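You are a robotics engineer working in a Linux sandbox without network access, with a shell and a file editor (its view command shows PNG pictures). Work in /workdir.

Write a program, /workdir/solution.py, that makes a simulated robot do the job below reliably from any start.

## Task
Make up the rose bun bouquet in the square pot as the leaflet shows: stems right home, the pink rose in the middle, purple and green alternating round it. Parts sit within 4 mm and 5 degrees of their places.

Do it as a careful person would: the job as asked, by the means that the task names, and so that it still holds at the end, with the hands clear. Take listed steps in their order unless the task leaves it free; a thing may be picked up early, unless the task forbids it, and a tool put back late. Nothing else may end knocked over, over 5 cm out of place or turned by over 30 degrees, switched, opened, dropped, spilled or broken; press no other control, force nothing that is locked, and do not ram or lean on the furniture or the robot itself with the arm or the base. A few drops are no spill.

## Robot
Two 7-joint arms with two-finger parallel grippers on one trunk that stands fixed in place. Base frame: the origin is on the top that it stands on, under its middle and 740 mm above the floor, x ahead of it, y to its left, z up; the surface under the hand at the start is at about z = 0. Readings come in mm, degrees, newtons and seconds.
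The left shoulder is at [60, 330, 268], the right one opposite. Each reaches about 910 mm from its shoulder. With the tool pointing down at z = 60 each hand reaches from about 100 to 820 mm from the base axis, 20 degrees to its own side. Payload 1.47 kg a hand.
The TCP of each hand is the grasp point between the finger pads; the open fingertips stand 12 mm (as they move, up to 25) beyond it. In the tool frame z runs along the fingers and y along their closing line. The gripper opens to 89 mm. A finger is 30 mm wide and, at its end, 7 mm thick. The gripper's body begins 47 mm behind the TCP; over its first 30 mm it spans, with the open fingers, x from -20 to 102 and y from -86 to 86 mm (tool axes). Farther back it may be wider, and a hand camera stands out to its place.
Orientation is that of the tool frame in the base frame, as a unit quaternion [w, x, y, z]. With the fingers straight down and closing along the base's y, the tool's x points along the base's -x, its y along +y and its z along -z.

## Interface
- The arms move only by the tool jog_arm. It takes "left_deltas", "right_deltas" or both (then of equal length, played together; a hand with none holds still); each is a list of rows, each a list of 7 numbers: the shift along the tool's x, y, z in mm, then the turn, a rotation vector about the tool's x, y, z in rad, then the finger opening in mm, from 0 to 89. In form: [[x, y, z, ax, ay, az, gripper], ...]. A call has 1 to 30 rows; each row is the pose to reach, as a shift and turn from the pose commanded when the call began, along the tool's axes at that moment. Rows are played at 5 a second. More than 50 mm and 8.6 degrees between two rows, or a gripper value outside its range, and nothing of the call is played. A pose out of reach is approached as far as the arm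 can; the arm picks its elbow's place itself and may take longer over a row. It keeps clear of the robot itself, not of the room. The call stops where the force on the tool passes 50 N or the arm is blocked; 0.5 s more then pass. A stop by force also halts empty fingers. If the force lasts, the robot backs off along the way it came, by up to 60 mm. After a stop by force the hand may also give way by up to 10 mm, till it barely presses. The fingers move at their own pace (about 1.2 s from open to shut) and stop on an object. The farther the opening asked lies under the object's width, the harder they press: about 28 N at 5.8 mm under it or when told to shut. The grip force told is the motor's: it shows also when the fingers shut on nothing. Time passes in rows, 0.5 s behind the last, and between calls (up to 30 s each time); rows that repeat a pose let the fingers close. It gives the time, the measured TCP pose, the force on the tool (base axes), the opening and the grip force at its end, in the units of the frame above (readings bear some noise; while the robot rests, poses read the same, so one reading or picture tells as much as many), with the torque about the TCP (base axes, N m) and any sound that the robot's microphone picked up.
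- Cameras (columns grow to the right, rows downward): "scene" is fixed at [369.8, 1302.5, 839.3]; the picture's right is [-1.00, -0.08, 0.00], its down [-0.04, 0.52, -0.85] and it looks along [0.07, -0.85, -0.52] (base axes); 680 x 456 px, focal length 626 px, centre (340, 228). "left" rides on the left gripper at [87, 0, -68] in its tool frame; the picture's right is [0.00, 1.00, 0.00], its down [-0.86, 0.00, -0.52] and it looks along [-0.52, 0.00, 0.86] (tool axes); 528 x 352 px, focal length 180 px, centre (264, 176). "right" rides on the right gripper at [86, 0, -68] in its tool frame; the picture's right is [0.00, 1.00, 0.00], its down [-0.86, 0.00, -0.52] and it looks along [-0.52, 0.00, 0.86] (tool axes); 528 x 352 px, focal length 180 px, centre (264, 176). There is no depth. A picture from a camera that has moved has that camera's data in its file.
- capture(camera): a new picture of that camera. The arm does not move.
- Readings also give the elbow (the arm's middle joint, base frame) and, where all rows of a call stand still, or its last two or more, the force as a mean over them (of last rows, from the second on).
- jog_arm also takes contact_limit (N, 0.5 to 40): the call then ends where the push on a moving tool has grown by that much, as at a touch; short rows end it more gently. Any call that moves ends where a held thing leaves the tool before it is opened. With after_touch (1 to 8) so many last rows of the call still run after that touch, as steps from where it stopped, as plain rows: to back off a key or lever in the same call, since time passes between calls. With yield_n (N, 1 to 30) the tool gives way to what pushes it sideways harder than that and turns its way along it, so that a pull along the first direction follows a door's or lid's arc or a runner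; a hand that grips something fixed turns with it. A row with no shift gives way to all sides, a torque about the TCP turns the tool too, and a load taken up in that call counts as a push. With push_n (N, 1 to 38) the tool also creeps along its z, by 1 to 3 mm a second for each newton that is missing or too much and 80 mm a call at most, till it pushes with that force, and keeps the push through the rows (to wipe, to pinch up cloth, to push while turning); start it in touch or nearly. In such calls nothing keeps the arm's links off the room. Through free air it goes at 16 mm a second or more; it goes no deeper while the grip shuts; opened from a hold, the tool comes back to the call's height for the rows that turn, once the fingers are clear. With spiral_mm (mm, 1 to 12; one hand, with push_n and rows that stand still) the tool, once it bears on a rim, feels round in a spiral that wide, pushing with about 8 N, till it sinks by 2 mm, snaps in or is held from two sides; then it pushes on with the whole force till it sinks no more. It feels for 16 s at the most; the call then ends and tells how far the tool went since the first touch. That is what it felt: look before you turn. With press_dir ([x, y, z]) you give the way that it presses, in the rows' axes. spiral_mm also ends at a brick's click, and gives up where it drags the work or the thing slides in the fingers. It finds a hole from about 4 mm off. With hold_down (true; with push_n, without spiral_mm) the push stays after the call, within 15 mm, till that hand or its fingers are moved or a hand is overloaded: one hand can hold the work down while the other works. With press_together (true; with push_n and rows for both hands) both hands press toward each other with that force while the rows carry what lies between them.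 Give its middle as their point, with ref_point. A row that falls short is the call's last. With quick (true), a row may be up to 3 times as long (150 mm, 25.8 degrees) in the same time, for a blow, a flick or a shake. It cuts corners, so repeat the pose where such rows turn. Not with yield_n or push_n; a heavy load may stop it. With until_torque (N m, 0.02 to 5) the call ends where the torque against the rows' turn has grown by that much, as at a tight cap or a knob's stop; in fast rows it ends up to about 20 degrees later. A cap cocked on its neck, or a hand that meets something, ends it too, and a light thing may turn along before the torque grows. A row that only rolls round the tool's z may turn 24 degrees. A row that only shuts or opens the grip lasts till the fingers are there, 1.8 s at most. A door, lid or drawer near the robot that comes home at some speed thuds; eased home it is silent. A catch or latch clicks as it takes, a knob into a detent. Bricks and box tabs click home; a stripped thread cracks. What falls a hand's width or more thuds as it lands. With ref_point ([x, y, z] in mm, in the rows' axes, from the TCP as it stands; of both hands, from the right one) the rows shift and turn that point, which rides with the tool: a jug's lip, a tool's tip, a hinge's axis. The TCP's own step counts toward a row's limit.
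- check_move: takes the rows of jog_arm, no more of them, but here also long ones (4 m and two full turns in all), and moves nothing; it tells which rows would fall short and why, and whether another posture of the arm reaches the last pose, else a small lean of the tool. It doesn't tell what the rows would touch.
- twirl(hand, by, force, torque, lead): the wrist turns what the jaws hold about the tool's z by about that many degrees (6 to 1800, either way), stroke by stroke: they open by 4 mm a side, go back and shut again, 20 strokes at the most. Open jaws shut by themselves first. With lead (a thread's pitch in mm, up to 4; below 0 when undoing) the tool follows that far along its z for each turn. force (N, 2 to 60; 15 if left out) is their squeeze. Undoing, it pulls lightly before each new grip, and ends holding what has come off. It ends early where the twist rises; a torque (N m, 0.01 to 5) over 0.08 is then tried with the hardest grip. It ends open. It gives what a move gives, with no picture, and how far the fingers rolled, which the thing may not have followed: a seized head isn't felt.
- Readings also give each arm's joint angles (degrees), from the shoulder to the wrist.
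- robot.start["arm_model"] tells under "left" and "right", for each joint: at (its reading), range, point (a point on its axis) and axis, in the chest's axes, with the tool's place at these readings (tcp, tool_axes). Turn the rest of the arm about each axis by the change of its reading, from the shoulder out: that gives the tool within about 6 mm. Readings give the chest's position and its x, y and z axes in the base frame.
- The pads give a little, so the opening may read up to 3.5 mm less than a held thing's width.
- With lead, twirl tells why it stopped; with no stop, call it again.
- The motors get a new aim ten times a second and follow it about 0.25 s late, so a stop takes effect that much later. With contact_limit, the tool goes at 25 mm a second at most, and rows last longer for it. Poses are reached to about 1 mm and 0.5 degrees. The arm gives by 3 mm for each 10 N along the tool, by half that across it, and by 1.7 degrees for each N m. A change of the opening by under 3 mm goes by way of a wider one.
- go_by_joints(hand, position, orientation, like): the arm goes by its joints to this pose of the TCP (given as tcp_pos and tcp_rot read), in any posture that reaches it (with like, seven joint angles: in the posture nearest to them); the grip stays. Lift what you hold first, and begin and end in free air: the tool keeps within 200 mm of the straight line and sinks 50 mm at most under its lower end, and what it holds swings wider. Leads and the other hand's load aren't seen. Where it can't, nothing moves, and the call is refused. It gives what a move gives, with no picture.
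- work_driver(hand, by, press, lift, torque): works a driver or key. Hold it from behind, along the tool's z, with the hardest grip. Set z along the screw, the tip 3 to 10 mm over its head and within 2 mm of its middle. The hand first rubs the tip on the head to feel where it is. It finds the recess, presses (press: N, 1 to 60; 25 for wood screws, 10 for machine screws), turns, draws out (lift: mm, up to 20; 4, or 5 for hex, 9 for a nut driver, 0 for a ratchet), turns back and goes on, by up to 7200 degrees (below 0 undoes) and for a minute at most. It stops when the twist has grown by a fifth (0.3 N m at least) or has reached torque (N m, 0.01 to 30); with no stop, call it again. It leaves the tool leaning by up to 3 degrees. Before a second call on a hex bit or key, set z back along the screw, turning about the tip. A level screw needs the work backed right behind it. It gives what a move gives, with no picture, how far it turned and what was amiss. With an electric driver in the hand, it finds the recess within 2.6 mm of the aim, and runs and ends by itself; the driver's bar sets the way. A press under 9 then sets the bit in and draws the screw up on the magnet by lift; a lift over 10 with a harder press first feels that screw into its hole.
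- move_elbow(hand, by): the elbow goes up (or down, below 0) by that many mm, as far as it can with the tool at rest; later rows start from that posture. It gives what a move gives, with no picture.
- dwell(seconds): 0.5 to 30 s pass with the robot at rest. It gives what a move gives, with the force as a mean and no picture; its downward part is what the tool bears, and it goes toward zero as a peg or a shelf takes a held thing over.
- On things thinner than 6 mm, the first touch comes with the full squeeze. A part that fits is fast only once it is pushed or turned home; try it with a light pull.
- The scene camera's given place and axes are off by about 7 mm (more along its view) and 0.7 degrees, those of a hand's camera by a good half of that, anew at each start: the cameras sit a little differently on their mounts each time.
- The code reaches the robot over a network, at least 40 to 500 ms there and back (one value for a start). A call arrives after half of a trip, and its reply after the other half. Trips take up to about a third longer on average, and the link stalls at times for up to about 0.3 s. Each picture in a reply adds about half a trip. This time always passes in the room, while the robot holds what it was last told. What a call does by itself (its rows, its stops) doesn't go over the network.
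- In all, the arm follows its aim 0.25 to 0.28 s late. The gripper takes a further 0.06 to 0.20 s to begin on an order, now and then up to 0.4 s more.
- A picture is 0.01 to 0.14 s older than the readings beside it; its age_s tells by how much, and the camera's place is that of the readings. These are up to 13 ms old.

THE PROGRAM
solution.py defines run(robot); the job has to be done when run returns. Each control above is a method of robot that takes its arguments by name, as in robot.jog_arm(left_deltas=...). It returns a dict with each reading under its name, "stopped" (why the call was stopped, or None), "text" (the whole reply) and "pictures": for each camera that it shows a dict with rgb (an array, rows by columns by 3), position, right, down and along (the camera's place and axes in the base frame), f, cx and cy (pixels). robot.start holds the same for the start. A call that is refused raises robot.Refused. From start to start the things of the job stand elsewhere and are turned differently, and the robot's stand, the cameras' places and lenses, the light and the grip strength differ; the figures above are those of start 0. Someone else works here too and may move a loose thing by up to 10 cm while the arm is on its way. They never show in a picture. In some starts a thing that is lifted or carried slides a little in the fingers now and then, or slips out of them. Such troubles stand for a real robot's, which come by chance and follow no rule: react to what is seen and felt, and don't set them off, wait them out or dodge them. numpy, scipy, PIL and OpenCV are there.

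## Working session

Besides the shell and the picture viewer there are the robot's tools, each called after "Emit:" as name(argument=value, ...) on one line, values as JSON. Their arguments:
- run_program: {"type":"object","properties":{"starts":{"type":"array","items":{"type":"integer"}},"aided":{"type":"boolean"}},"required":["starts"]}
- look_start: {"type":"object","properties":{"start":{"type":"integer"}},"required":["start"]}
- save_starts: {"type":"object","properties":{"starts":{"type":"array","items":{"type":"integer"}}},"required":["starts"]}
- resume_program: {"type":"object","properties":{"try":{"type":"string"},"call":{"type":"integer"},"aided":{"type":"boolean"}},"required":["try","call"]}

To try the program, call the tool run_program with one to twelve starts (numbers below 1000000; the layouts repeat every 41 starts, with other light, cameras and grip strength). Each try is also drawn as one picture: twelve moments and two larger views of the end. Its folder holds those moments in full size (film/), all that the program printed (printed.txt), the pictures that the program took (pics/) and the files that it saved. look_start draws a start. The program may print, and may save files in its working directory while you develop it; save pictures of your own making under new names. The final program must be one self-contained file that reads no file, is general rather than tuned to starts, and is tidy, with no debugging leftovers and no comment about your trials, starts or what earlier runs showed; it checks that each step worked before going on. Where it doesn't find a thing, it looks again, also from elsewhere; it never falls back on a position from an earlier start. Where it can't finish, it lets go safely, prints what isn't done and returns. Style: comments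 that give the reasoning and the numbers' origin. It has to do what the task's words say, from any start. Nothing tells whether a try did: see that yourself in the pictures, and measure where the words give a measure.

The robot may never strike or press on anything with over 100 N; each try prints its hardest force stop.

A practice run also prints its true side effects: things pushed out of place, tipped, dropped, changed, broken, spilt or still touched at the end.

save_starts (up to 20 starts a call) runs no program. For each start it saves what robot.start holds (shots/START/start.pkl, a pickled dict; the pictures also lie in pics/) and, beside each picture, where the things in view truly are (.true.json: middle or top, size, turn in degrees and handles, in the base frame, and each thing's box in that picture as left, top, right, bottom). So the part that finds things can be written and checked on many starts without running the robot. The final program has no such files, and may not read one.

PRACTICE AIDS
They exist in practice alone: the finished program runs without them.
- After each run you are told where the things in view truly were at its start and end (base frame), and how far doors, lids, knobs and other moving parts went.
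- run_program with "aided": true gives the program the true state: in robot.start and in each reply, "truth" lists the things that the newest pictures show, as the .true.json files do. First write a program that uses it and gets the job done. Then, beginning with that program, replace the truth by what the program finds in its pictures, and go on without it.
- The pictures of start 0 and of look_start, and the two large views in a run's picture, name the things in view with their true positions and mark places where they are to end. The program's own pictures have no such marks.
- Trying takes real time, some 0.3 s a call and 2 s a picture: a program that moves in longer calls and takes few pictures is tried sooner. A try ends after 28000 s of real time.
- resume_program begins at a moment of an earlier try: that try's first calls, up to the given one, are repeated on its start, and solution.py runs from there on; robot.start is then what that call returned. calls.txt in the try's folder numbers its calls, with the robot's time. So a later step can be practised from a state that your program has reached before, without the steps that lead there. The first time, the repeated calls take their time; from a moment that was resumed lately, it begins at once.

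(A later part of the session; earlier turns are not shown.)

```bash
cd /workdir; cat src/e_view.py src/f_find.py
```

```text
# ------------------------------------------------------------------ pictures

def ramp(x, zero, one):
    return np.clip((x - zero) / (one - zero), 0, 1)


# Colours are told by a = ln(red / green) and b = ln(blue / green), which shading leaves alone.
# With the wood balanced to WOOD, white lies at (0.04, -0.11), the stems' green at (-0.57, -0.62),
# the green roses at (-0.15, -1.5), pink at (0.56, 0.02) and purple at (0.32, 0.42).
WOOD = np.array([0.27, -0.50])
LIKENESS = {
    "wood": lambda a, b, g: ramp(a - b, 0.38, 0.52) * ramp(a, 0.04, 0.12) * ramp(b, -0.14, -0.24)
    * ramp(g, 25, 40),
    "stem": lambda a, b, g: ramp(a, -0.05, -0.25) * ramp(b - 1.1 * a, -0.85, -0.55),
    "green": lambda a, b, g: ramp(b - 1.1 * a, -0.55, -0.9) * ramp(a, 0.12, 0.0),
    "pink": lambda a, b, g: ramp(a, 0.25, 0.42) * ramp(b, -0.3, -0.15) * ramp(a - b, 0.15, 0.32),
    "purple": lambda a, b, g: ramp(b, 0.05, 0.22) * ramp(a - b, 0.32, 0.15) * ramp(a, 0.03, 0.13),
    "white": lambda a, b, g: ramp(a - b, 0.55, 0.35) * ramp(a, -0.2, -0.08) * ramp(g, 45, 75),
    # A wall's fine detail stays under 0.006 of its brightness; the patterned floor has over 0.018.
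    "plain": lambda a, b, g: ramp(roughness(g), 0.014, 0.008),
    "dot": lambda a, b, g: ramp(g / cv2.medianBlur(g.astype(np.uint8), 9).clip(1), 0.9, 0.6)}


class Camera:
    """What is learnt about one camera: its colour cast and how it really sits on its mount."""

    def __init__(self, picture, tcp=None):
        a, b, g = chroma(picture["rgb"], (0, 0))
        wood = (a - b > 0.45) & (a > 0.05) & (g > 40) & (g < 200)
        self.cast = np.median([a[wood], b[wood]], axis=1) - WOOD if wood.sum() > 2000 else (0, 0)
        self.mount = np.eye(4)
        # A hand camera's told place is off by a steady few mm against the reading of the TCP.
        self.offset = np.zeros(3)
        if tcp is not None:
            self.offset = tcp - View(picture, self).tool[:3, 3]


def chroma(rgb, cast):
    r, g, b = cv2.split(cv2.GaussianBlur(rgb.astype(np.float32), (0, 0), 0.6) + 4)
    return np.log(r / g) - float(cast[0]), np.log(b / g) - float(cast[1]), g


def roughness(g):
    detail = np.abs(np.log(g / cv2.GaussianBlur(g, (0, 0), 2.5)))
    return cv2.medianBlur(np.minimum(1000 * detail, 255).astype(np.uint8), 21) / np.float32(1000)


def sample(image, uv, how=cv2.INTER_LINEAR):
    """The image's values at pixel places uv (..., 2); zero outside it."""
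    flat = np.clip(uv.reshape(-1, 2), -1e4, 1e4)
    rows = np.zeros((len(flat) // 256 + 1, 256, 2), np.float32)
    rows.reshape(-1, 2)[:len(flat)] = flat
    values = cv2.remap(image, rows, None, how)
    return values.reshape((-1,) + image.shape[2:])[:len(flat)].reshape(uv.shape[:-1] + image.shape[2:])


def hand_outline(width):
    """Convex pieces of the gripper that its own camera sees, in the tool frame."""
    def block(x, y, z):
        return np.array(np.meshgrid(x, y, z)).reshape(3, -1).T

    tip, inner = finger_tip(width), width / 2
    side = [block((-16, 16), (inner, inner + 7), (tip - 42, tip)),
            block((-10, 10), (inner, inner + 14), (tip - 42, tip - 11)),
            np.vstack([block((-16, 16), (inner + 2, inner + 19), (tip - 38,)),
                       block((-16, 16), (0.6 * inner - 8, inner + 55), (-55,))])]
    return side + [p * [1, -1, 1] for p in side] + [block((-24, 36), (-55, 55), (-75, -46))]


class View:
    """One picture with its camera.

    width: the opening of the hand that carries it; body: balls of the robot that may be in the way.
    """

    def __init__(self, picture, camera, width=None, body=()):
        axes = np.column_stack([picture["right"], picture["down"], picture["along"]])
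        self.told = pose(picture["position"] + camera.offset, Rotation.from_matrix(axes).as_matrix())
        self.tool = self.told @ inverse(CAMERA)
        self.picture, self.rgb = picture, picture["rgb"]
        self.camera, self.width, self.body = camera, width, body
        # Pixel centres lie on whole numbers, half a pixel off the given centre's count.
        self.f, self.centre = picture["f"], np.array([picture["cx"], picture["cy"]]) - 0.5
        self.maps, self.drawn_for = {}, None

    @property
    def T(self):
        return self.told @ self.camera.mount

    @property
    def eye(self):
        return self.T[:3, 3]

    def local(self, points):
        T = self.T
        return (points - T[:3, 3]) @ T[:3, :3]

    def project(self, points):
        p = self.local(points)
        return p[..., :2] / np.maximum(p[..., 2:], 1e-3) * self.f + self.centre

    def on_level(self, uv, z=0.0):
        """Where the rays through the pixels uv meet the level plane at height z."""
        T = self.T
        rays = np.c_[(uv - self.centre) / self.f, np.ones(len(uv))] @ T[:3, :3].T
        return T[:3, 3] + rays * (z - T[2, 3]) / np.minimum(rays[:, 2:], -1e-3)

    def like(self, colour):
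        """0 to 1 for each pixel: how much it looks like that colour."""
        if colour not in self.maps:
            self.maps[colour] = LIKENESS[colour](*chroma(self.rgb, self.camera.cast))
        return self.maps[colour]

    def sight(self):
        """For each pixel, how far one sees before the robot is in the way; 0 on the own gripper."""
        if self.drawn_for is not self.camera.mount:
            far = np.full(self.rgb.shape[:2], 5000, np.float32)
            for ball in sorted(self.body, key=lambda ball: -dist(ball[:3], self.eye)):
                rim = carry(pose(ball[:3], frame(ball[:3] - self.eye)), ring(1.05 * ball[3], 0, 12))
                if self.local(rim)[:, 2].max() > 20:
                    fill(far, self.project(rim), dist(ball[:3], self.eye))
            if self.width is not None:
                for piece in hand_outline(self.width):
                    fill(far, self.project(carry(self.tool, piece)), 0)
            self.far = cv2.erode(far, np.ones((5, 5), np.uint8), borderValue=0)
            self.drawn_for = self.camera.mount
        return self.far

    def sees(self, points):
        """Which points are in the picture and not behind the robot."""
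        return sample(self.sight(), self.project(points), cv2.INTER_NEAREST) > dist(points, self.eye)


def fill(image, uv, value):
    hull = cv2.convexHull(np.clip(uv * 8, -2e5, 2e5).astype(np.int32))
    cv2.fillConvexPoly(image, hull, value, shift=3)


def table_matches(views, cell=1.5):
    """Pixel pairs (view, uv, view, uv) that show the same spot of the table's grain.

    The pictures are laid flat on the table first, so that their patches look alike.
    """
    eyes = np.array([v.eye for v in views])
    low, high = eyes.min(0) - 400, eyes.max(0) + 400
    grid = np.dstack(np.meshgrid(np.arange(low[0], high[0], cell), np.arange(low[1], high[1], cell), 0))
    flat = []
    for v in views:
        uv = v.project(grid).astype(np.float32)
        grey = cv2.remap(np.log(v.rgb[..., 1].astype(np.float32) + 8), uv, None, cv2.INTER_CUBIC)
        grain = cv2.GaussianBlur(grey, (0, 0), 1) - cv2.GaussianBlur(grey, (0, 0), 5)
        wood = ((v.like("wood") > 0.3) & (v.sight() > 4000)).astype(np.uint8)
        wood = cv2.remap(wood, uv, None, cv2.INTER_NEAREST) * (dist(grid, v.eye) < 1.7 * v.eye[2])
        flat.append((np.clip(128 + 500 * grain, 0, 255).astype(np.uint8),
                     cv2.erode(wood, np.ones((25, 25), np.uint8))))
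    pairs = []
    for i, (image, wood) in enumerate(flat):
        for j, (other, other_wood) in enumerate(flat[:i]):
            if not (wood & other_wood).any():
                continue
            a = cv2.goodFeaturesToTrack(image, 120, 0.05, 12, mask=wood & other_wood, blockSize=15)
            if a is None:
                continue
            b, found, unlike = cv2.calcOpticalFlowPyrLK(image, other, a, None, winSize=(25, 25),
                                                        maxLevel=2)
            good = (found[:, 0] == 1) & (unlike[:, 0] < 16)
            if good.sum() >= 4:
                a, b = (grid[0, 0] + np.c_[p[good, 0] * cell, np.zeros(good.sum())] for p in (a, b))
                pairs.append((views[i], views[i].project(a), views[j], views[j].project(b)))
    return pairs


def calibrate(views):
    """Find how the hand cameras sit on their mounts: the table's grain must agree in all views.

    Returns the number of spots that agree within 0.6 mm for each camera.
    """
    cameras = list(dict.fromkeys(v.camera for v in views))
    x = np.concatenate([np.r_[c.mount[:3, 3], 300 * turn_of(c.mount[:3, :3])] for c in cameras])

    def misfit(x):
        for camera, m in zip(cameras, x.reshape(-1, 6)):
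            camera.mount = pose(m[:3], turn(m[3:] / 300))
        # The last terms hold weakly to the told place, which is good to some 4 mm.
        return np.concatenate([(v.on_level(a) - w.on_level(b))[:, :2].ravel()
                               for v, a, w, b in pairs] + [x / 20])

    for scale in (2.0, 0.4):
        pairs = table_matches(views)
        x = least_squares(misfit, x, loss="cauchy", f_scale=scale, max_nfev=25).x
        misfit(x)
    return {c: sum((dist(v.on_level(a), w.on_level(b)) < 0.6).sum()
                   for v, a, w, b in pairs if c in (v.camera, w.camera)) for c in cameras}


# ------------------------------------------------------------------ fitting a shape to pictures

def outline(view, pieces, alike, blockers):
    """Points on the outline of a union of convex pieces: places, pixels and outward normals.

    Left out are points against other pieces of the same colour (alike), and those behind the
    robot or behind one of the solids (blockers).
    """
    painted = np.zeros(view.rgb.shape[:2], np.uint8)
    found = [(np.zeros((0, 3)), np.zeros((0, 2)), np.zeros((0, 2)))]
    for i, piece in enumerate(pieces + alike):
        if view.local(piece)[:, 2].min() < 15:
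            continue
        uv = view.project(piece)
        fill(painted, uv, 1)
        if i >= len(pieces) or np.ptp(uv, axis=0).max() > 1500:
            continue
        order = cv2.convexHull(uv.astype(np.float32), returnPoints=False)[:, 0]
        following = np.roll(order, -1)
        sides = uv[following] - uv[order]
        lengths = np.linalg.norm(sides, axis=1)
        at = np.arange(1.0, lengths.sum(), 2.0)
        k = np.searchsorted(np.cumsum(lengths), at)
        back = ((np.cumsum(lengths)[k] - at) / lengths[k])[:, None]
        places = back * piece[order[k]] + (1 - back) * piece[following[k]]
        found.append((places, view.project(places), unit(sides[k, ::-1] * [1, -1])))
    places, uv, normals = (np.concatenate(column) for column in zip(*found))
    keep = view.sees(places)
    for out in (2, 3.5):
        keep &= sample(painted, uv + out * normals, cv2.INTER_NEAREST) == 0
    places, uv, normals = places[keep], uv[keep], normals[keep]
    steps = np.geomspace(2, 130, 14)[:, None]
    rays = places[:, None] + steps * unit(view.eye - places)[:, None]
    keep = clearance(np.dstack([rays, np.zeros(rays.shape[:2])]), blockers, 1) > 0
    return places[keep], uv[keep], normals[keep]


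def find_edges(view, colour, uv, normals, reach):
    """How far out along each normal (pixels) the colour ends, and whether it clearly does."""
    steps = np.arange(-reach - 4, reach + 4.01, 0.5)
    lines = uv[:, None] + steps[:, None] * normals[:, None]
    like = sample(view.like(colour), lines)
    drop = ndimage.correlate1d(like, [1, 1, 1, 0, 0, 0, -1, -1, -1], axis=1, mode="nearest") / 3
    best = 8 + (drop - 0.25 * np.abs(steps) / (reach + 1))[:, 8:-8].argmax(1)
    rows = np.arange(len(uv))[:, None]
    clear = (drop[rows[:, 0], best] > 0.35) & (sample(view.sight(), lines)[rows[:, 0], best + 2] > 0)
    # Likeness is not linear in a blurred edge; the steepest change of the raw colour is.
    # Brightness counts less than hue there, since the wood's grain is mostly brightness.
    rgb = sample(view.rgb.astype(np.float32), lines)
    rgb -= 0.6 * rgb.mean(2, keepdims=True)
    change = rgb[rows[:, 0], best + 4] - rgb[rows[:, 0], best - 2]
    slope = np.gradient((rgb * change[:, None]).sum(2), axis=1)
    peak = best - 2 + slope[rows, best[:, None] + np.arange(-2, 4)].argmax(1)
    window = peak[:, None] + np.arange(-2, 3)
    weight = np.maximum(slope[rows, window] - 0.4 * slope[rows, peak[:, None]], 1e-9)
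    return (weight * steps[window]).sum(1) / weight.sum(1), clear


# A fitted pose, how many points of the outline are in sight, and the share of them that lie on an edge.
Fit = namedtuple("Fit", "T seen share")


def fit(views, part, slack, axes, reaches, alike=(), blockers=()):
    """Move the part till its outline lies on its colour's edges in all the views.

    slack: how far its middle may be expected to shift (mm) and turn, along the given axes.
    reaches: how many pixels to search for the edges, round by round.
    """
    prior = T = pose(part.centre, axes)
    within = inverse(T) @ part.T
    stiffness = np.diag(1 / np.square(slack))
    for reach in reaches:
        rows, gaps, strays, total = [], [], [], 0
        pieces = [carry(T @ within, piece) for piece in part.shape]
        for view in views:
            places, uv, normals = outline(view, pieces, list(alike), blockers)
            total += len(uv)
            if not len(uv):
                continue
            stray = part.roughness * view.f / dist(view.eye, T[:3, 3])  # in pixels
            gap, clear = find_edges(view, part.colour, uv, normals, reach + round(stray))
            p, n = view.local(places[clear]), normals[clear]
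            pull = np.c_[n, -(n * p[:, :2]).sum(1) / p[:, 2]] * view.f / p[:, 2:]
            pull = pull @ view.T[:3, :3].T @ T[:3, :3]
            rows.append(np.c_[pull, np.cross(carry(inverse(T), places[clear]), pull)])
            gaps.append(gap[clear])
            strays.append(np.full(clear.sum(), stray))
        if sum(map(len, gaps)) < 8:
            return Fit(part.T, total, 0.0)
        J, gap, stray = map(np.concatenate, (rows, gaps, strays))
        off = inverse(T) @ prior
        off = np.r_[off[:3, 3], turn_of(off[:3, :3])]
        step = np.zeros(6)
        for scale in np.geomspace(reach, max(reach / 4, 0.5), 5):
            # Neighbouring points err alike, so it takes several to count as one reading.
            weight = 1 / (1 + ((gap - J @ step) / (scale + 3 * stray)) ** 2) ** 2 / (2 + 4 * stray ** 2)
            step = np.linalg.solve(J.T * weight @ J + stiffness,
                                   J.T @ (weight * gap) + stiffness @ off)
        T = T @ pose(step[:3], turn(step[3:]))
    return Fit(T @ within, total, (np.abs(gap - J @ step) < 1.2 + stray).sum() / total)

# ------------------------------------------------------------------ finding the table

FLOOR_DEPTH = 740.0


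def plan_grid(low, high, cell, z=0.0):
    """Points of a level grid, rows along y and columns along x."""
    return np.dstack(np.meshgrid(np.arange(low[0], high[0], cell), np.arange(low[1], high[1], cell), z))


def votes(views, colours, points, blur=0.0, without=()):
    """For each point, its mean likeness to the colours in the views that see it.

    Near views count more. Also tells how many views see each point.
    without: convex pieces whose colour is left out.
    """
    total = np.zeros(points.shape[:-1] + (len(colours),))
    weights, seen = np.zeros((2,) + points.shape[:-1])
    for view in views:
        like = np.dstack([view.like(colour) for colour in colours])
        for piece in without:
            if view.local(piece)[:, 2].min() > 15:
                fill(like, view.project(piece), 0)
        like = cv2.GaussianBlur(like, (0, 0), blur).reshape(like.shape) if blur else like
        uv, far = view.project(points), dist(points, view.eye)
        sees = sample(view.sight(), uv, cv2.INTER_NEAREST) > far
        weight = sees * np.minimum(1, (550 / far) ** 2)
        total += weight[..., None] * sample(like, uv)
        weights += weight
        seen += sees
    return *np.moveaxis(total, -1, 0) / np.maximum(weights, 1e-6), seen


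def find_table(views, feet):
    """The table's corners, and a wall along each edge where something plain is seen instead of the floor."""
    grid = plan_grid((-900, -1400), (1600, 1400), 8)
    wood, seen = votes(views, ["wood"], grid)
    labels, _ = ndimage.label(ndimage.binary_opening((wood > 0.5) & (seen >= 2), iterations=2))
    sizes = np.bincount(labels.ravel())
    # Things on the table may cut its picture in pieces; each large piece belongs to it.
    top = (labels > 0) & (sizes[labels] > 0.1 * sizes[1:].max(initial=0))
    if top.sum() < 2000:
        raise Trouble("the table is not to be seen")
    corners = np.c_[cv2.boxPoints(cv2.minAreaRect(grid[top][:, :2].astype(np.float32))), np.zeros(4)]
    walls = []
    for a, b in zip(corners, np.roll(corners, -1, 0)):
        out = unit((a + b) / 2 - corners.mean(0))
        beyond = np.linspace(a, b, 60)[3:-3, None] + np.arange(40, 300, 20)[:, None] * out
        plain, beside = [], []
        for view in views:
            seen = beyond[view.sees(beyond)]
            plain += list(sample(view.like("plain"), view.project(seen)))
            # The rays that tell most are those that would reach the floor close beside this edge.
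            floor = seen + (seen - view.eye) * FLOOR_DEPTH / view.eye[2] - (a + b) / 2
            beside += list((np.abs(floor @ unit(b - a)) < dist(a, b) / 2 + 200) & (floor @ out < 1300))
        plain = np.compress(beside, plain) if sum(beside) >= 50 else plain
        if len(plain) < 50 or np.mean(plain) > 0.06:
            # A wall cannot stand within the 155 mm that a shoulder sweeps.
            walls.append(Convex([-out], [-max(out @ a - 10, (feet @ out).max() + 155)]))
    return corners, walls


def on_table(corners, points, margin):
    sides = unit(corners[[1, 3]] - corners[0])
    half = dist(corners[[1, 3]], corners[0]) / 2
    return (np.abs((points - corners.mean(0)) @ sides.T) < half - margin).all(-1)


# ------------------------------------------------------------------ finding things on it

def oblong(half_x, half_y, x0=0.0, y0=0.0):
    return lambda x, y: (np.abs(x - x0) < half_x) & (np.abs(y - y0) < half_y)


def border(half_x, half_y, width):
    return lambda x, y: oblong(half_x + width, half_y + width)(x, y) & ~oblong(half_x, half_y)(x, y)


def filled(colour, z, half_x, half_y, weight, width=16):
    return [(colour, z, oblong(half_x, half_y), weight), (colour, z, border(half_x, half_y, width), -weight)]


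# How the rectangular things look from above: (colour, height, area, weight of its mean likeness).
POT_LOOK = (filled("wood", 80, 50, 50, -1) + [("white", 80, oblong(50, 50), 0.5),
                                              ("purple", 42, border(42, 42, 10), 2)])
BOARD_LOOK = filled("wood", 8, *BOARD_HALF[:2], -1) + [("white", 8, oblong(*BOARD_HALF[:2]), 0.5)]


def leaflet_edges(z):
    """At this height, the wood is seen past the card's sides, but not through it."""
    y = z * np.tan(LEAFLET_LEAN) - LEAFLET_HALF[1]
    return [("wood", z, oblong(9, 4, side * (LEAFLET_HALF[0] + out), y), weight)
            for side in (-1, 1) for out, weight in ((9, 0.3), (-9, -0.6))]


LEAFLET_LOOK = ([("wood", 0, oblong(*LEAFLET_HALF[:2]), -2), ("wood", 0, oblong(210, 10, 0, -106), 1)]
                + [area for z in (20, 70, 120, 170) for area in leaflet_edges(z)])


def locate(views, look, low, high, cell, angles, corners):
    """Where, between low and high, a thing with that look fits best."""
    maps = {}
    for colour, z, _, _ in look:
        if (colour, z) not in maps:
            grid = plan_grid(low - 240, high + 240, cell, z)
            like, seen = votes(views, [colour], grid)
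            # What is unseen or off the table speaks neither for a thing nor against it.
            known = (seen > 1) & on_table(corners, grid, 0)
            maps[colour, z] = np.where(known, like, 0.5 * (colour == "wood")).astype(np.float32)
    half = cell * (235 // cell)
    offsets = plan_grid((-half, -half), (half + 1, half + 1), cell)
    inside = ((grid >= low) & (grid <= high))[..., :2].all(2)
    best = (None, -np.inf)
    for angle in angles:
        x, y, _ = np.moveaxis(offsets @ turn(angle * UP), 2, 0)
        kernels = dict.fromkeys(maps, 0)
        for colour, z, area, weight in look:
            kernels[colour, z] += weight * area(x, y) / max(area(x, y).sum(), 1)
        score = np.where(inside, sum(cv2.filter2D(maps[key], -1, kernels[key]) for key in maps), -9)
        if score.max() > best[1]:
            best = pose(grid.reshape(-1, 3)[score.argmax()] * [1, 1, 0], turn(angle * UP)), score.max()
    return best[0]


def find_rectangle(views, look, symmetry, corners):
    """Search the whole table coarsely, then finely round the best place."""
    T = locate(views, look, corners.min(0), corners.max(0), 6, np.radians(range(0, symmetry, 4)), corners)
    angles = np.arctan2(T[1, 0], T[0, 0]) + np.radians(np.arange(-15, 16))
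    return locate(views, look, T[:3, 3] - 60, T[:3, 3] + 60, 2, angles, corners)


def find_rack(views, corners):
    """It is of the table's wood; what gives it away is the row of four dark holes in its top."""
    cell = 2
    grid = plan_grid(corners.min(0), corners.max(0), cell, 2 * RACK_HALF[2])
    dark, seen = votes(views, ["dot"], grid)
    dark *= (seen > 1) & on_table(corners, grid, 0)
    # Unlike a dark line, a hole (8 mm wide) is darker than all that lies 10 mm from it.
    around = np.abs(np.hypot(*np.mgrid[-5:6, -5:6]) - 5) < 0.6
    spot = dark - ndimage.maximum_filter(dark, footprint=around)
    peaks = spot == ndimage.maximum_filter(spot, 7)
    holes = grid[peaks][np.argsort(-spot[peaks])[:100]] * [1, 1, 0]
    # Each of the darkest spots is tried as an inner hole, with the row running any way.
    T = (pose(holes)[:, None] @ spins(0.5) @ pose([RACK_PITCH / 2, 0, 0])).reshape(-1, 4, 4)
    row = carry(T, np.outer(np.arange(-1.5, 2) * RACK_PITCH, [1, 0, 0]))
    depth = sample(spot.astype(np.float32), (row - grid[0, 0])[..., :2] / cell)
    SC.append((T,np.sqrt(depth.clip(0)).sum(1)))
    return T[np.sqrt(depth.clip(0)).sum(1).argmax()]


ROSE_COLOURS = ("green", "purple", "pink")
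COLOURS = ("stem",) + ROSE_COLOURS


def colour_cells(views, colours, corners, without=()):
    """The cells of a 10 mm grid over the table, and how full each is of each colour."""
    grid = plan_grid(corners.min(0), corners.max(0), 10)
    cells = grid + np.arange(10, 330, 10)[:, None, None, None] * UP
    inside = np.broadcast_to(on_table(corners, grid, 0), cells.shape[:3])
    volumes = np.zeros((len(colours) + 1,) + inside.shape)
    volumes[:, inside] = votes(views, colours, cells[inside], without=without)
    return cells, ndimage.uniform_filter(volumes[:-1] * (volumes[-1] >= 3), (1, 2, 3, 3))


def blobs(cells, volume):
    """Where a colour is densest. First come those that stand alone, unlike the leaves of a plant."""
    peaks = (volume == ndimage.maximum_filter(volume, 5)) & (volume > 0.55)
    alone = volume - ndimage.uniform_filter(volume, 11, mode="nearest")
    return cells[peaks][np.argsort(-alone[peaks])]


def directions(n):
    """n directions spread evenly over the sphere."""
    z = np.linspace(1, -1, n)
    return heading(np.arange(n) * np.pi * (3 - 5 ** 0.5)) * np.sqrt(1 - z ** 2)[:, None] + np.outer(z, UP)


def densest(views, colour, near):
    """The middle of the blob of that colour near a point."""
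    steps = np.arange(-28, 29, 4.0)
    cube = near + np.stack(np.meshgrid(steps, steps, steps), -1)
    weight = votes(views, [colour], cube)[0] ** 4 * (dist(cube, near) < 29) * (cube[..., 2] > 0) + 1e-9
    return (cube * weight[..., None]).sum((0, 1, 2)) / weight.sum()


def stalk_guesses(views, blob, rim):
    """Likely poses of a stem or holder that has its cup near the blob.

    Its cup and rod must lie on green, and the air round the rod must not.
    """
    low = np.r_[blob[:2] - rim - 20, 0]
    cells = np.moveaxis(np.mgrid[:rim / 2 + 10, :rim / 2 + 10, :(blob[2] + rim) / 4 + 5], 0, -1) * 4 + low
    volume = votes(views, ["stem"], cells, 0.7)[0]
    cup = np.vstack([ring(22, 4, 10), ring(16, -5, 5)])
    stalk = np.outer(np.linspace(-28, 22 - rim, 10), UP)
    points = np.vstack([cup, stalk, ring(16, -45, 6), ring(16, -75, 6)])
    weights = np.repeat([1.5 / len(cup), 1 / len(stalk), -0.05], [len(cup), len(stalk), 12])
    shifts = np.mgrid[-4:5, -4:5, -4:5].reshape(3, -1).T * 5.0
    at = blob + shifts[np.linalg.norm(shifts, axis=1) < 21]
    # The ways to rest: the axis, and between which heights the lower end then is. It stands (on the
    # table or in the rack), stands on its cup, lies, or leans on something.
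    ways = [(UP[None], -5, 50), (-UP[None], rim - 5, rim + 13), (spins(3)[:, :3, :3] @ Stem.rests[0][:3, 2], -1, 7),
            (directions(1000), -4, 10), (directions(600), 10, 50)]
    guesses = []
    for axes, lowest, highest in ways:
        end = at[:, None, 2] - (rim - 9) * axes[:, 2]
        k, n = np.nonzero((end > lowest) & (end < highest))
        index = np.rint((at[k, None] + (points @ frame(axes).swapaxes(1, 2))[n] - low) / 4).astype(int)
        score = volume[tuple(np.moveaxis(index.clip(0, np.subtract(volume.shape, 1)), 2, 0))] @ weights
        if score.max(initial=0) > 1:
            guesses.append(pose(at[k[score.argmax()]], frame(axes[n[score.argmax()]])) @ pose((9 - rim) * UP))
    return guesses


def turned_by_leaves(views, T):
    """The holder's pose, turned about its axis so that its leaves lie on green."""
    turned = T @ spins(3)[:30]
    return turned[votes(views, ["stem"], carry(turned, Holder.leaf_points))[0].mean(1).argmax()]


def clutter(cells):
    """Obstacles from heaps of green cells (the plant, the ball of twine), each down to the table."""
    tree = cKDTree(cells[:, :2])
    count, heap = connected_components(tree.sparse_distance_matrix(tree, 25))
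    solids = []
    for points in (cells[heap == k] for k in range(count) if (heap == k).sum() >= 10):
        points = np.unique(np.vstack([points * (1, 1, share) for share in np.linspace(0, 1, 9)]) // 20, axis=0)
        # Thin outer leaves do not fill a cell, so the balls are made larger than the cells.
        solids.append(Balls(np.c_[20 * points + 10, np.full(len(points), 26)]))
    return solids
```

```bash
cd /workdir; cat src/g_stock.py src/h_hand.py
```

```text
# ------------------------------------------------------------------ what is where

# How far a part may be expected to shift and turn from where it is thought to be: along the base's
# axes if it stands in the room, along the tool's if it is held.
ANY_WAY = (6, 6, 6, 0.2, 0.2, 0.2)
SLIDING = (6, 6, 0.3, 0.005, 0.005, 0.15)
IN_FINGERS = (8, 0.7, 8, 0.05, 0.3, 0.05)
# A part that is where it is thought to be has over half its outline on edges; by chance, a third is.
GOOD_SHARE = 0.45
TABLE = Convex([UP], [0])
KIT = {"pot": 1, "holder": 1, "stem": 4, "green rose": 2, "purple rose": 2, "pink rose": 1}


def near(views, part):
    return [view for view in views if dist(view.eye, part.centre) < 800]


class Stock:
    """The things on the table, as a set of views shows them."""

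    def __init__(self, views, corners):
        self.corners, self.parts = corners, []
        leaflet, rack = find_rectangle(views, LEAFLET_LOOK, 360, corners), find_rack(views, corners)
        self.board = find_rectangle(views, BOARD_LOOK, 180, corners)
        self.fixtures = [leaflet_solid(leaflet, 8), Box(self.board @ pose(4 * UP), BOARD_HALF),
                         Box(rack @ pose(20 * UP), np.add(RACK_HALF, (2, 1, 0)))]
        cells, (stem_green, *rose_colours) = colour_cells(views, COLOURS, corners)
        cups = [densest(views, "stem", p) for p in self.unexplained(blobs(cells, stem_green)[:20])]
        if not self.find_bouquet(views, cups + [densest(views, "pink", p) for p in blobs(cells, rose_colours[2])[:3]]):
            self.find_holder(views, cups)
            self.adopt(views, [Pot(find_rectangle(views, POT_LOOK, 90, corners))], SLIDING)
        self.find_stems(views, blobs(cells, stem_green))
        for colour, volume in zip(ROSE_COLOURS, rose_colours):
            self.find_roses(views, colour, blobs(cells, volume))
        known = [piece for part in self.parts for piece in part.pieces()]
        cells = cells[colour_cells(views, ["stem"], corners, known)[1][0] > 0.5]
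        self.fixtures += clutter(cells[gaps_at(cells, self.solids()) > 15])

    def named(self, name):
        return [part for part in self.parts if part.name == name]

    def missing(self):
        return [name for name, count in KIT.items() if len(self.named(name)) < count]

    @property
    def holder(self):
        return next(iter(self.named("holder")), None)

    @property
    def begun(self):
        return bool(self.holder) and self.holder.seat is not None

    def taken(self, seat):
        """The part that is fitted there (a pose in the holder's frame), or None."""
        return next((part for part in self.parts if part.seat is not None
                     and dist(part.seat[:3, 3], seat[:3, 3]) < 10), None)

    def solids(self, *but):
        return self.fixtures + [solid for part in self.parts if part not in but for solid in part.solids()]

    def over_board(self, points):
        """How far within the board's edge the points lie, seen from above."""
        return (BOARD_HALF[:2] - np.abs(carry(inverse(self.board), points)[..., :2])).min(-1)

    def fit(self, part, views, slack, axes=np.eye(3), reaches=(10, 6, 3, 2, 2), T=None):
        alike = [piece for other in self.parts if other is not part and other.colour == part.colour
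                 for piece in other.pieces()]
        if part.roughness:
            # A rose is nearly round, and its outline says little about how it is turned.
            slack = np.minimum(slack, (9, 9, 9, 0.03, 0.03, 0.03))
        start = part if T is None else part.moved_to(T)
        return fit(views, start, slack, axes, reaches, alike, self.solids(part))

    def best_fit(self, guesses, views, slack, reaches):
        """The guess that fits the views best, moved to its fitted pose; None if none fits well.

        The likelier guesses come first, and a later one has to be clearly better.
        """
        best, found = GOOD_SHARE, None
        for part in guesses:
            result = self.fit(part, near(views, part), slack, reaches=reaches)
            # Only what stands in the rack's holes can be partly inside it.
            sunk = clearance(carry_balls(result.T, part.balls)[None], [TABLE] + self.fixtures[1:3])[0] < -5
            if result.share > best and result.seen > 70 and not (sunk and result.T[2, 2] < 0.98):
                best, found = result.share + 0.02, part.moved_to(result.T)
        return found

    def adopt(self, views, guesses, slack):
        found = self.best_fit(guesses, views, slack, (4, 3, 2, 2))
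        if found:
            self.parts.append(found)
        return found

    def unexplained(self, points):
        """Those of the points that belong to nothing in stock, as it grows."""
        return (p for p in points if gaps_at(p[None], self.fixtures[:1])[0] > 0 and
                gaps_at(p[None], [s for part in self.parts for s in part.solids()])[0] > 4)

    def find_holder(self, views, cups):
        """It stands on the table; failing that, it lies or leans anyhow."""
        upright = [pose([*cup[:2], 0]) for cup in cups if abs(cup[2] - HOLDER_TOP + 9) < 15]
        if not self.adopt(views, [Holder(turned_by_leaves(views, T)) for T in upright], SLIDING):
            self.adopt(views, [Holder(turned_by_leaves(views, T)) for cup in cups
                               for T in stalk_guesses(views, cup, HOLDER_TOP)], ANY_WAY)

    def find_bouquet(self, views, tops):
        """Whether the holder stands in the pot under one of these points; if so, note all that is fitted."""
        best, found = GOOD_SHARE, []
        for top in (top for top in tops if abs(top[2] - POT_FLOOR - HOLDER_TOP) < 22):
            T = turned_by_leaves(views, pose([*top[:2], POT_FLOOR]))
            # The stems' cups, halfway between the leaves, may have been taken for leaves.
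            for T in (T, T @ pose(R=turn(45 * DEG * UP))):
                self.assemble(views, T)
                result = self.fit(self.holder, near(views, self.holder), SLIDING, reaches=(4, 3, 2, 2))
                if result.share > best and result.seen > 70:
                    self.put_at(self.holder, result.T)
                    self.assemble(views, self.holder.T)
                    best, found = result.share, self.parts
        self.parts = found
        return bool(found)

    def assemble(self, views, T):
        """Take stock of a bouquet with its holder at T: which sockets have stems, and which cups roses."""
        def add(part, seat):
            self.parts.append(part)
            self.seat(part, seat)

        self.parts, rose_seats = [], [ON_TOP]
        add(Holder(T), np.eye(4))
        add(Pot(None), inverse(IN_POT))
        for seat in STEM_SEATS:
            cup = carry(T @ seat, ring(16, STEM_LENGTH - 7, 8))
            if np.sum(votes(views, COLOURS, cup)[:-1], 0).mean() > 0.8:
                add(Stem(None), seat)
                rose_seats.append(seat @ IN_CUP)
        for seat in rose_seats:
            likeness = np.mean(votes(views, ROSE_COLOURS, carry(T @ seat, ring(8, 24, 6)))[:-1], 1)
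            if likeness.max() > 0.6:
                add(Rose(None, ROSE_COLOURS[likeness.argmax()]), seat)

    def find_stems(self, views, places):
        for blob in self.unexplained(places[:30]):
            if len(self.named("stem")) < KIT["stem"]:
                self.adopt(views, [Stem(T) for T in stalk_guesses(views, blob, STEM_LENGTH)], ANY_WAY)

    def find_roses(self, views, colour, places):
        for blob in self.unexplained(places[:6]):
            if len(self.named(colour + " rose")) < KIT[colour + " rose"]:
                self.adopt(views, [Rose(pose(densest(views, colour, blob) - Rose.middle * UP), colour)], ANY_WAY)

    def stands_flat(self, rose):
        """A rose's base is 36 mm across; with its middle just off the board, it leans on the edge."""
        return rose.tilt < 20 * DEG and not -24 < self.over_board(rose.centre) < 4

    def free_spots(self, part, room):
        """Places on the table or the board with that much room round them, the roomiest first."""
        spots = plan_grid(self.corners.min(0), self.corners.max(0), 25).reshape(-1, 3)
        on_board = (self.over_board(spots) > 30) & isinstance(part, Rose)
        spots[on_board, 2] = 2 * BOARD_HALF[2]
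        solids = MAST + [solid for solid in self.solids(part) if solid is not self.fixtures[1]]
        gap = np.min([gaps_at(spots + z * UP, solids, 160) for z in (20, 80)], 0)
        gap = np.where(on_board, gap, np.minimum(gap, -self.over_board(spots)))
        order = np.argsort(-gap - 200 * on_board)
        return spots[order[(gap[order] > room) & on_table(self.corners, spots[order], 100)]]

    def seat(self, part, seat):
        """Note that the part is fitted, with that pose in the holder's frame."""
        part.seat, part.T = seat, self.holder.T @ seat

    def unseat(self, part, T):
        """Note that the part is loose again, and with it whatever sits on it."""
        if isinstance(part, Holder):
            loose = self.parts
        else:
            loose = [part, self.taken(part.seat @ IN_CUP) if isinstance(part, Stem) else None]
        for other in filter(None, loose):
            other.seat = None
        part.T = T

    def keep_off(self, part):
        """Someone has moved the part: till it is found, it may be anywhere within 100 mm."""
        height = HOLDER_TOP + 80 if part.seat is not None else carry(part.T, part.marks)[:, 2].max()
        self.fixtures.append(Cylinder(pose(part.centre * [1, 1, 0]), 0, height, 170))

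    def put_at(self, part, T):
        """Note a part's pose; the holder takes along what is fitted to it."""
        part.T = T
        if isinstance(part, Stem):
            part.T = pose(T[:3, 3], frame(T[:3, 2]))
        if isinstance(part, (Pot, Holder)) and part.tilt < 2 * DEG:
            floor = POT_FLOOR * (T[2, 3] > POT_FLOOR / 2)
            if abs(T[2, 3] - floor) < 2:
                part.T = pose([*part.centre[:2], floor], frame(UP, T[:3, 0]))
        if isinstance(part, Rose) and part.seat is None and self.stands_flat(part):
            floor = 2 * BOARD_HALF[2] * (self.over_board(part.centre) > 0)
            if abs(T[2, 3] - floor) < 7:
                part.T = pose([*part.centre[:2], floor])
        if isinstance(part, Holder):
            for other in self.parts:
                if other.seat is not None:
                    self.seat(other, other.seat)


# ------------------------------------------------------------------ moving

class Hand:
    """One arm with its gripper and camera."""

    def __init__(self, robot, name, room):
        self.robot, self.name, self.room = robot, name, room
        self.arm = Arm(robot.start, name)
        self.camera = Camera(robot.start["pictures"][name], robot.start[name + "_tcp_pos"])
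        self.other = None
        self.part = self.grasp = None  # what it holds, and how
        self.bias = np.eye(4)  # the pose that this part seems to have, in the frame of the one that it has
        self.shunned = []  # postures that it failed to get to
        self.read(robot.start)
        self.opening = min(self.width, OPEN)

    def read(self, reply):
        w, x, y, z = reply[self.name + "_tcp_rot"]
        self.T = pose(reply[self.name + "_tcp_pos"], Rotation.from_quat([x, y, z, w]).as_matrix())
        self.q = np.radians(reply[self.name + "_joint angles"])
        self.width = reply[self.name + "_width"]
        self.pressing = reply[self.name + "_finger_force"] > 3
        if self.part:
            self.part.T = self.T @ inverse(self.grasp.T)

    @property
    def load(self):
        """Balls of what it holds, in the tool frame."""
        return carry_balls(inverse(self.grasp.T), self.part.balls) if self.part else np.zeros((0, 4))

    def grips(self, grasp):
        """Whether the fingers bear on something as wide as that grasp takes."""
        return self.pressing and abs(self.width - grasp.width) < 3.5

    def look(self):
        picture = self.robot.capture(camera=self.name)["pictures"][self.name]
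        body = [self.arm.balls(self.q)[0, :14], self.other.shape(self.other.q), MAST_BALLS,
                self.arm.column_balls, self.other.arm.column_balls, carry_balls(self.T, self.load)]
        return View(picture, self.camera, self.width, np.vstack(body))

    def blank_view(self):
        """A view that tells what this camera can see past its own fingers and their load."""
        view = View(self.robot.start["pictures"][self.name], self.camera, self.width)
        view.body = carry_balls(view.tool, self.load)
        return view

    def balls(self):
        return np.vstack([hand_balls(self.width), self.load])

    def shape(self, q):
        """The larger balls of this arm and its hand in a posture."""
        hand = hand_balls(OPEN)
        hand = np.vstack([hand[hand[:, 3] > 6], [(0, y, -5, 22) for y in (-48, 48)]])
        return np.vstack([self.arm.balls(q)[0], carry_balls(self.arm.forward(q)[0], hand)])

    def body(self):
        """This arm as obstacles for the other."""
        return self.arm.column + [Balls(self.shape(self.q) + [0, 0, 0, 12])]

    def shoulder(self):
        """What of this arm cannot make way for the other."""
        return self.arm.column + [Cylinder(pose(self.arm.foot), 205, 450, 105)]

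    def link_clearance(self, q, balls, solids):
        """For postures q: how clear the links are of the solids, and the hand (balls) of its own arm."""
        links, hand = self.arm.balls(q), carry_balls(self.arm.forward(q), balls)
        return np.minimum(clearance(links, solids), self.arm.own_clearance(links, hand))

    def clearances(self, q, balls, solids):
        """For postures q: the clearance of the hand (balls), and that of the links."""
        return clearance(carry_balls(self.arm.forward(q), balls), solids), self.link_clearance(q, balls, solids)

    def obstacles(self, *but):
        return self.room.solids(self.part, *but) + self.other.body()

    def cost(self, q):
        """How little the arm likes postures: those that are awkward, far off, or have failed."""
        failed = sum(np.abs(q - bad).max(1) < 0.3 for bad in self.shunned)
        return self.arm.awkwardness(q) + 0.03 * np.abs(q - self.q).sum(1) + 6 * failed

    def jog(self, poses, opening=None, **options):
        """Play the poses as rows. Returns why the call was stopped, or None."""
        if opening is not None:
            self.opening = float(np.clip(opening, 0, OPEN))
        steps = inverse(self.T) @ np.array(poses)
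        rows = np.c_[steps[:, :3, 3], turn_of(steps[:, :3, :3]), np.full(len(steps), self.opening)]
        try:
            reply = self.robot.jog_arm(**{self.name + "_deltas": rows.tolist()}, **options)
        except self.robot.Refused as refusal:
            raise Trouble(f"a move of the {self.name} hand was refused: {refusal}")
        self.read(reply)
        return reply["stopped"]

    def line(self, goal, step=25.0, **options):
        """Go straight to the pose. Returns why the call was stopped, or None."""
        start = self.T
        shift, spin = goal[:3, 3] - start[:3, 3], turn_of(goal[:3, :3] @ start[:3, :3].T)
        n = int(np.clip(np.ceil(max(np.linalg.norm(shift) / step, np.linalg.norm(spin) / 0.1)), 1, 30))
        share = np.arange(1, n + 1)[:, None] / n
        return self.jog(pose(start[:3, 3] + share * shift, turn(share * spin) @ start[:3, :3]), **options)

    def reach(self, goal, step=25.0, **options):
        """Go straight to the pose, and make sure of being there."""
        stopped = self.line(goal, step, **options)
        miss = inverse(goal) @ self.T
        if stopped or np.linalg.norm(miss[:3, 3]) > 5 or np.linalg.norm(turn_of(miss[:3, :3])) > 2.5 * DEG:
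            raise Trouble(f"the {self.name} hand fell short ({stopped or 'out of reach'})")

    def grip(self, opening):
        """Move the fingers and wait for them."""
        self.jog([self.T] * 2, opening)

    def press(self, direction, force, **options):
        """Creep that way till the push has that force."""
        self.jog([self.T] * 10, push_n=force, press_dir=(direction @ self.T[:3, :3]).tolist(), **options)

    def route(self, goal, solids):
        """Postures that lead to the goal by straight moves of the joints, clear of the solids.

        A road map of random postures is searched, and only the legs that are wanted get checked.
        """
        balls = self.balls()
        ends = np.array([self.q, goal])
        tips = self.arm.forward(ends)[:, :3, 3]
        hand_room, link_room = self.clearances(ends, balls, solids)

        def free(q):
            # 25 mm all round, but no more than the ends have while the tool is near them.
            hand, links = self.clearances(q, balls, solids)
            away = dist(self.arm.forward(q)[:, None, :3, 3], tips)
            away += 60 * np.abs(q[:, None] - ends).max(2)
            return ((hand > np.minimum((hand_room - 1.5 + 0.12 * away).min(1), 25))
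                    & (links > np.minimum((link_room - 3 + 0.03 * away).min(1), 10)))

        weights = np.array([1.3, 1.3, 1, 1, 0.5, 0.5, 0.25])
        rng = np.random.default_rng(0)
        nodes, blocked, checked = ends, set(), set()
        for spread in (0, 0.25, 0.5, 0.9):
            if spread:
                q = ends[0] + rng.uniform(-0.1, 1.1, (150, 1)).clip(0, 1) * (ends[1] - ends[0])
                q += spread * rng.normal(size=q.shape) * [1, 0.8, 0.5, 0.8, 1, 1, 1]
                q[:, 1] -= 0.5 * spread  # leaning back lifts the hand
                q = np.clip(q, self.arm.low + 0.12, self.arm.high - 0.12)
                nodes = np.vstack([nodes, q[free(q)][:70]])
            cost = dist(nodes[:, None] * weights, nodes * weights) + 0.15
            for i, j in blocked:
                cost[i, j] = 0
            for _ in range(150):
                before = dijkstra(cost, indices=1, return_predecessors=True)[1]
                if before[0] < 0:
                    break
                path = [0]
                while path[-1] != 1:
                    path.append(before[path[-1]])
                for i, j in zip(path, path[1:]):
                    if (i, j) not in checked:
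                        n = 3 + int(np.linalg.norm((nodes[i] - nodes[j]) * weights) / 0.03)
                        q = np.linspace(nodes[i], nodes[j], n)[1:-1]
                        if not (free(q[len(q) // 8::6]).all() and free(q).all()):
                            blocked |= {(i, j), (j, i)}
                            cost[i, j] = cost[j, i] = 0
                            break
                        checked.add((i, j))
                else:
                    return nodes[path[1:]]
        raise Hitch(f"no free way for the {self.name} arm")

    def legs(self, a, b):
        """Split a move of the joints till each leg keeps well within go_by_joints' bounds."""
        tips = self.arm.forward(np.linspace(a, b, 13))[:, :3, 3]
        if (dist(tips, np.linspace(tips[0], tips[-1], 13)).max() < 110
                and tips[:, 2].min() > min(tips[0, 2], tips[-1, 2]) - 30):
            return [b]
        return self.legs(a, (a + b) / 2) + self.legs((a + b) / 2, b)

    def go(self, goal):
        """Bring the arm into the posture by a free way."""
        if np.abs(goal - self.q).max() < 0.3 * DEG:
            return
        try:
            for q in self.route(goal, self.obstacles()):
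                for leg in self.legs(self.q, q):
                    self.swing(leg)
        except Hitch:
            self.shunned.append(goal)
            raise

    def swing(self, q, halvings=3):
        """One straight move of the joints; one that is refused as a whole often passes in parts."""
        T = self.arm.forward(q)[0]
        x, y, z, w = Rotation.from_matrix(T[:3, :3]).as_quat().tolist()
        try:
            reply = self.robot.go_by_joints(hand=self.name, position=T[:3, 3].tolist(),
                                            orientation=[w, x, y, z], like=np.degrees(q).tolist())
        except self.robot.Refused as refusal:
            if not halvings:
                raise Hitch(f"a move of the {self.name} arm was refused: {refusal}")
            self.swing((self.q + q) / 2, halvings - 1)
            return self.swing(q, halvings - 1)
        self.read(reply)
        if reply["stopped"]:
            raise Trouble(f"the {self.name} arm was stopped: {reply['stopped']}")

    def go_to_best(self, q, cost):
        """Go to the cheapest of the postures that is clear and can be got to; tells which, or None."""
        if not len(q):
            return None
        hand, links = self.clearances(q, self.balls(), self.obstacles())
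        clear = np.flatnonzero((hand > 25) & (links > 15))
        for k in clear[np.argsort(cost[clear])][:4]:
            try:
                self.go(q[k])
                return k
            except Hitch:
                continue
        return None
```

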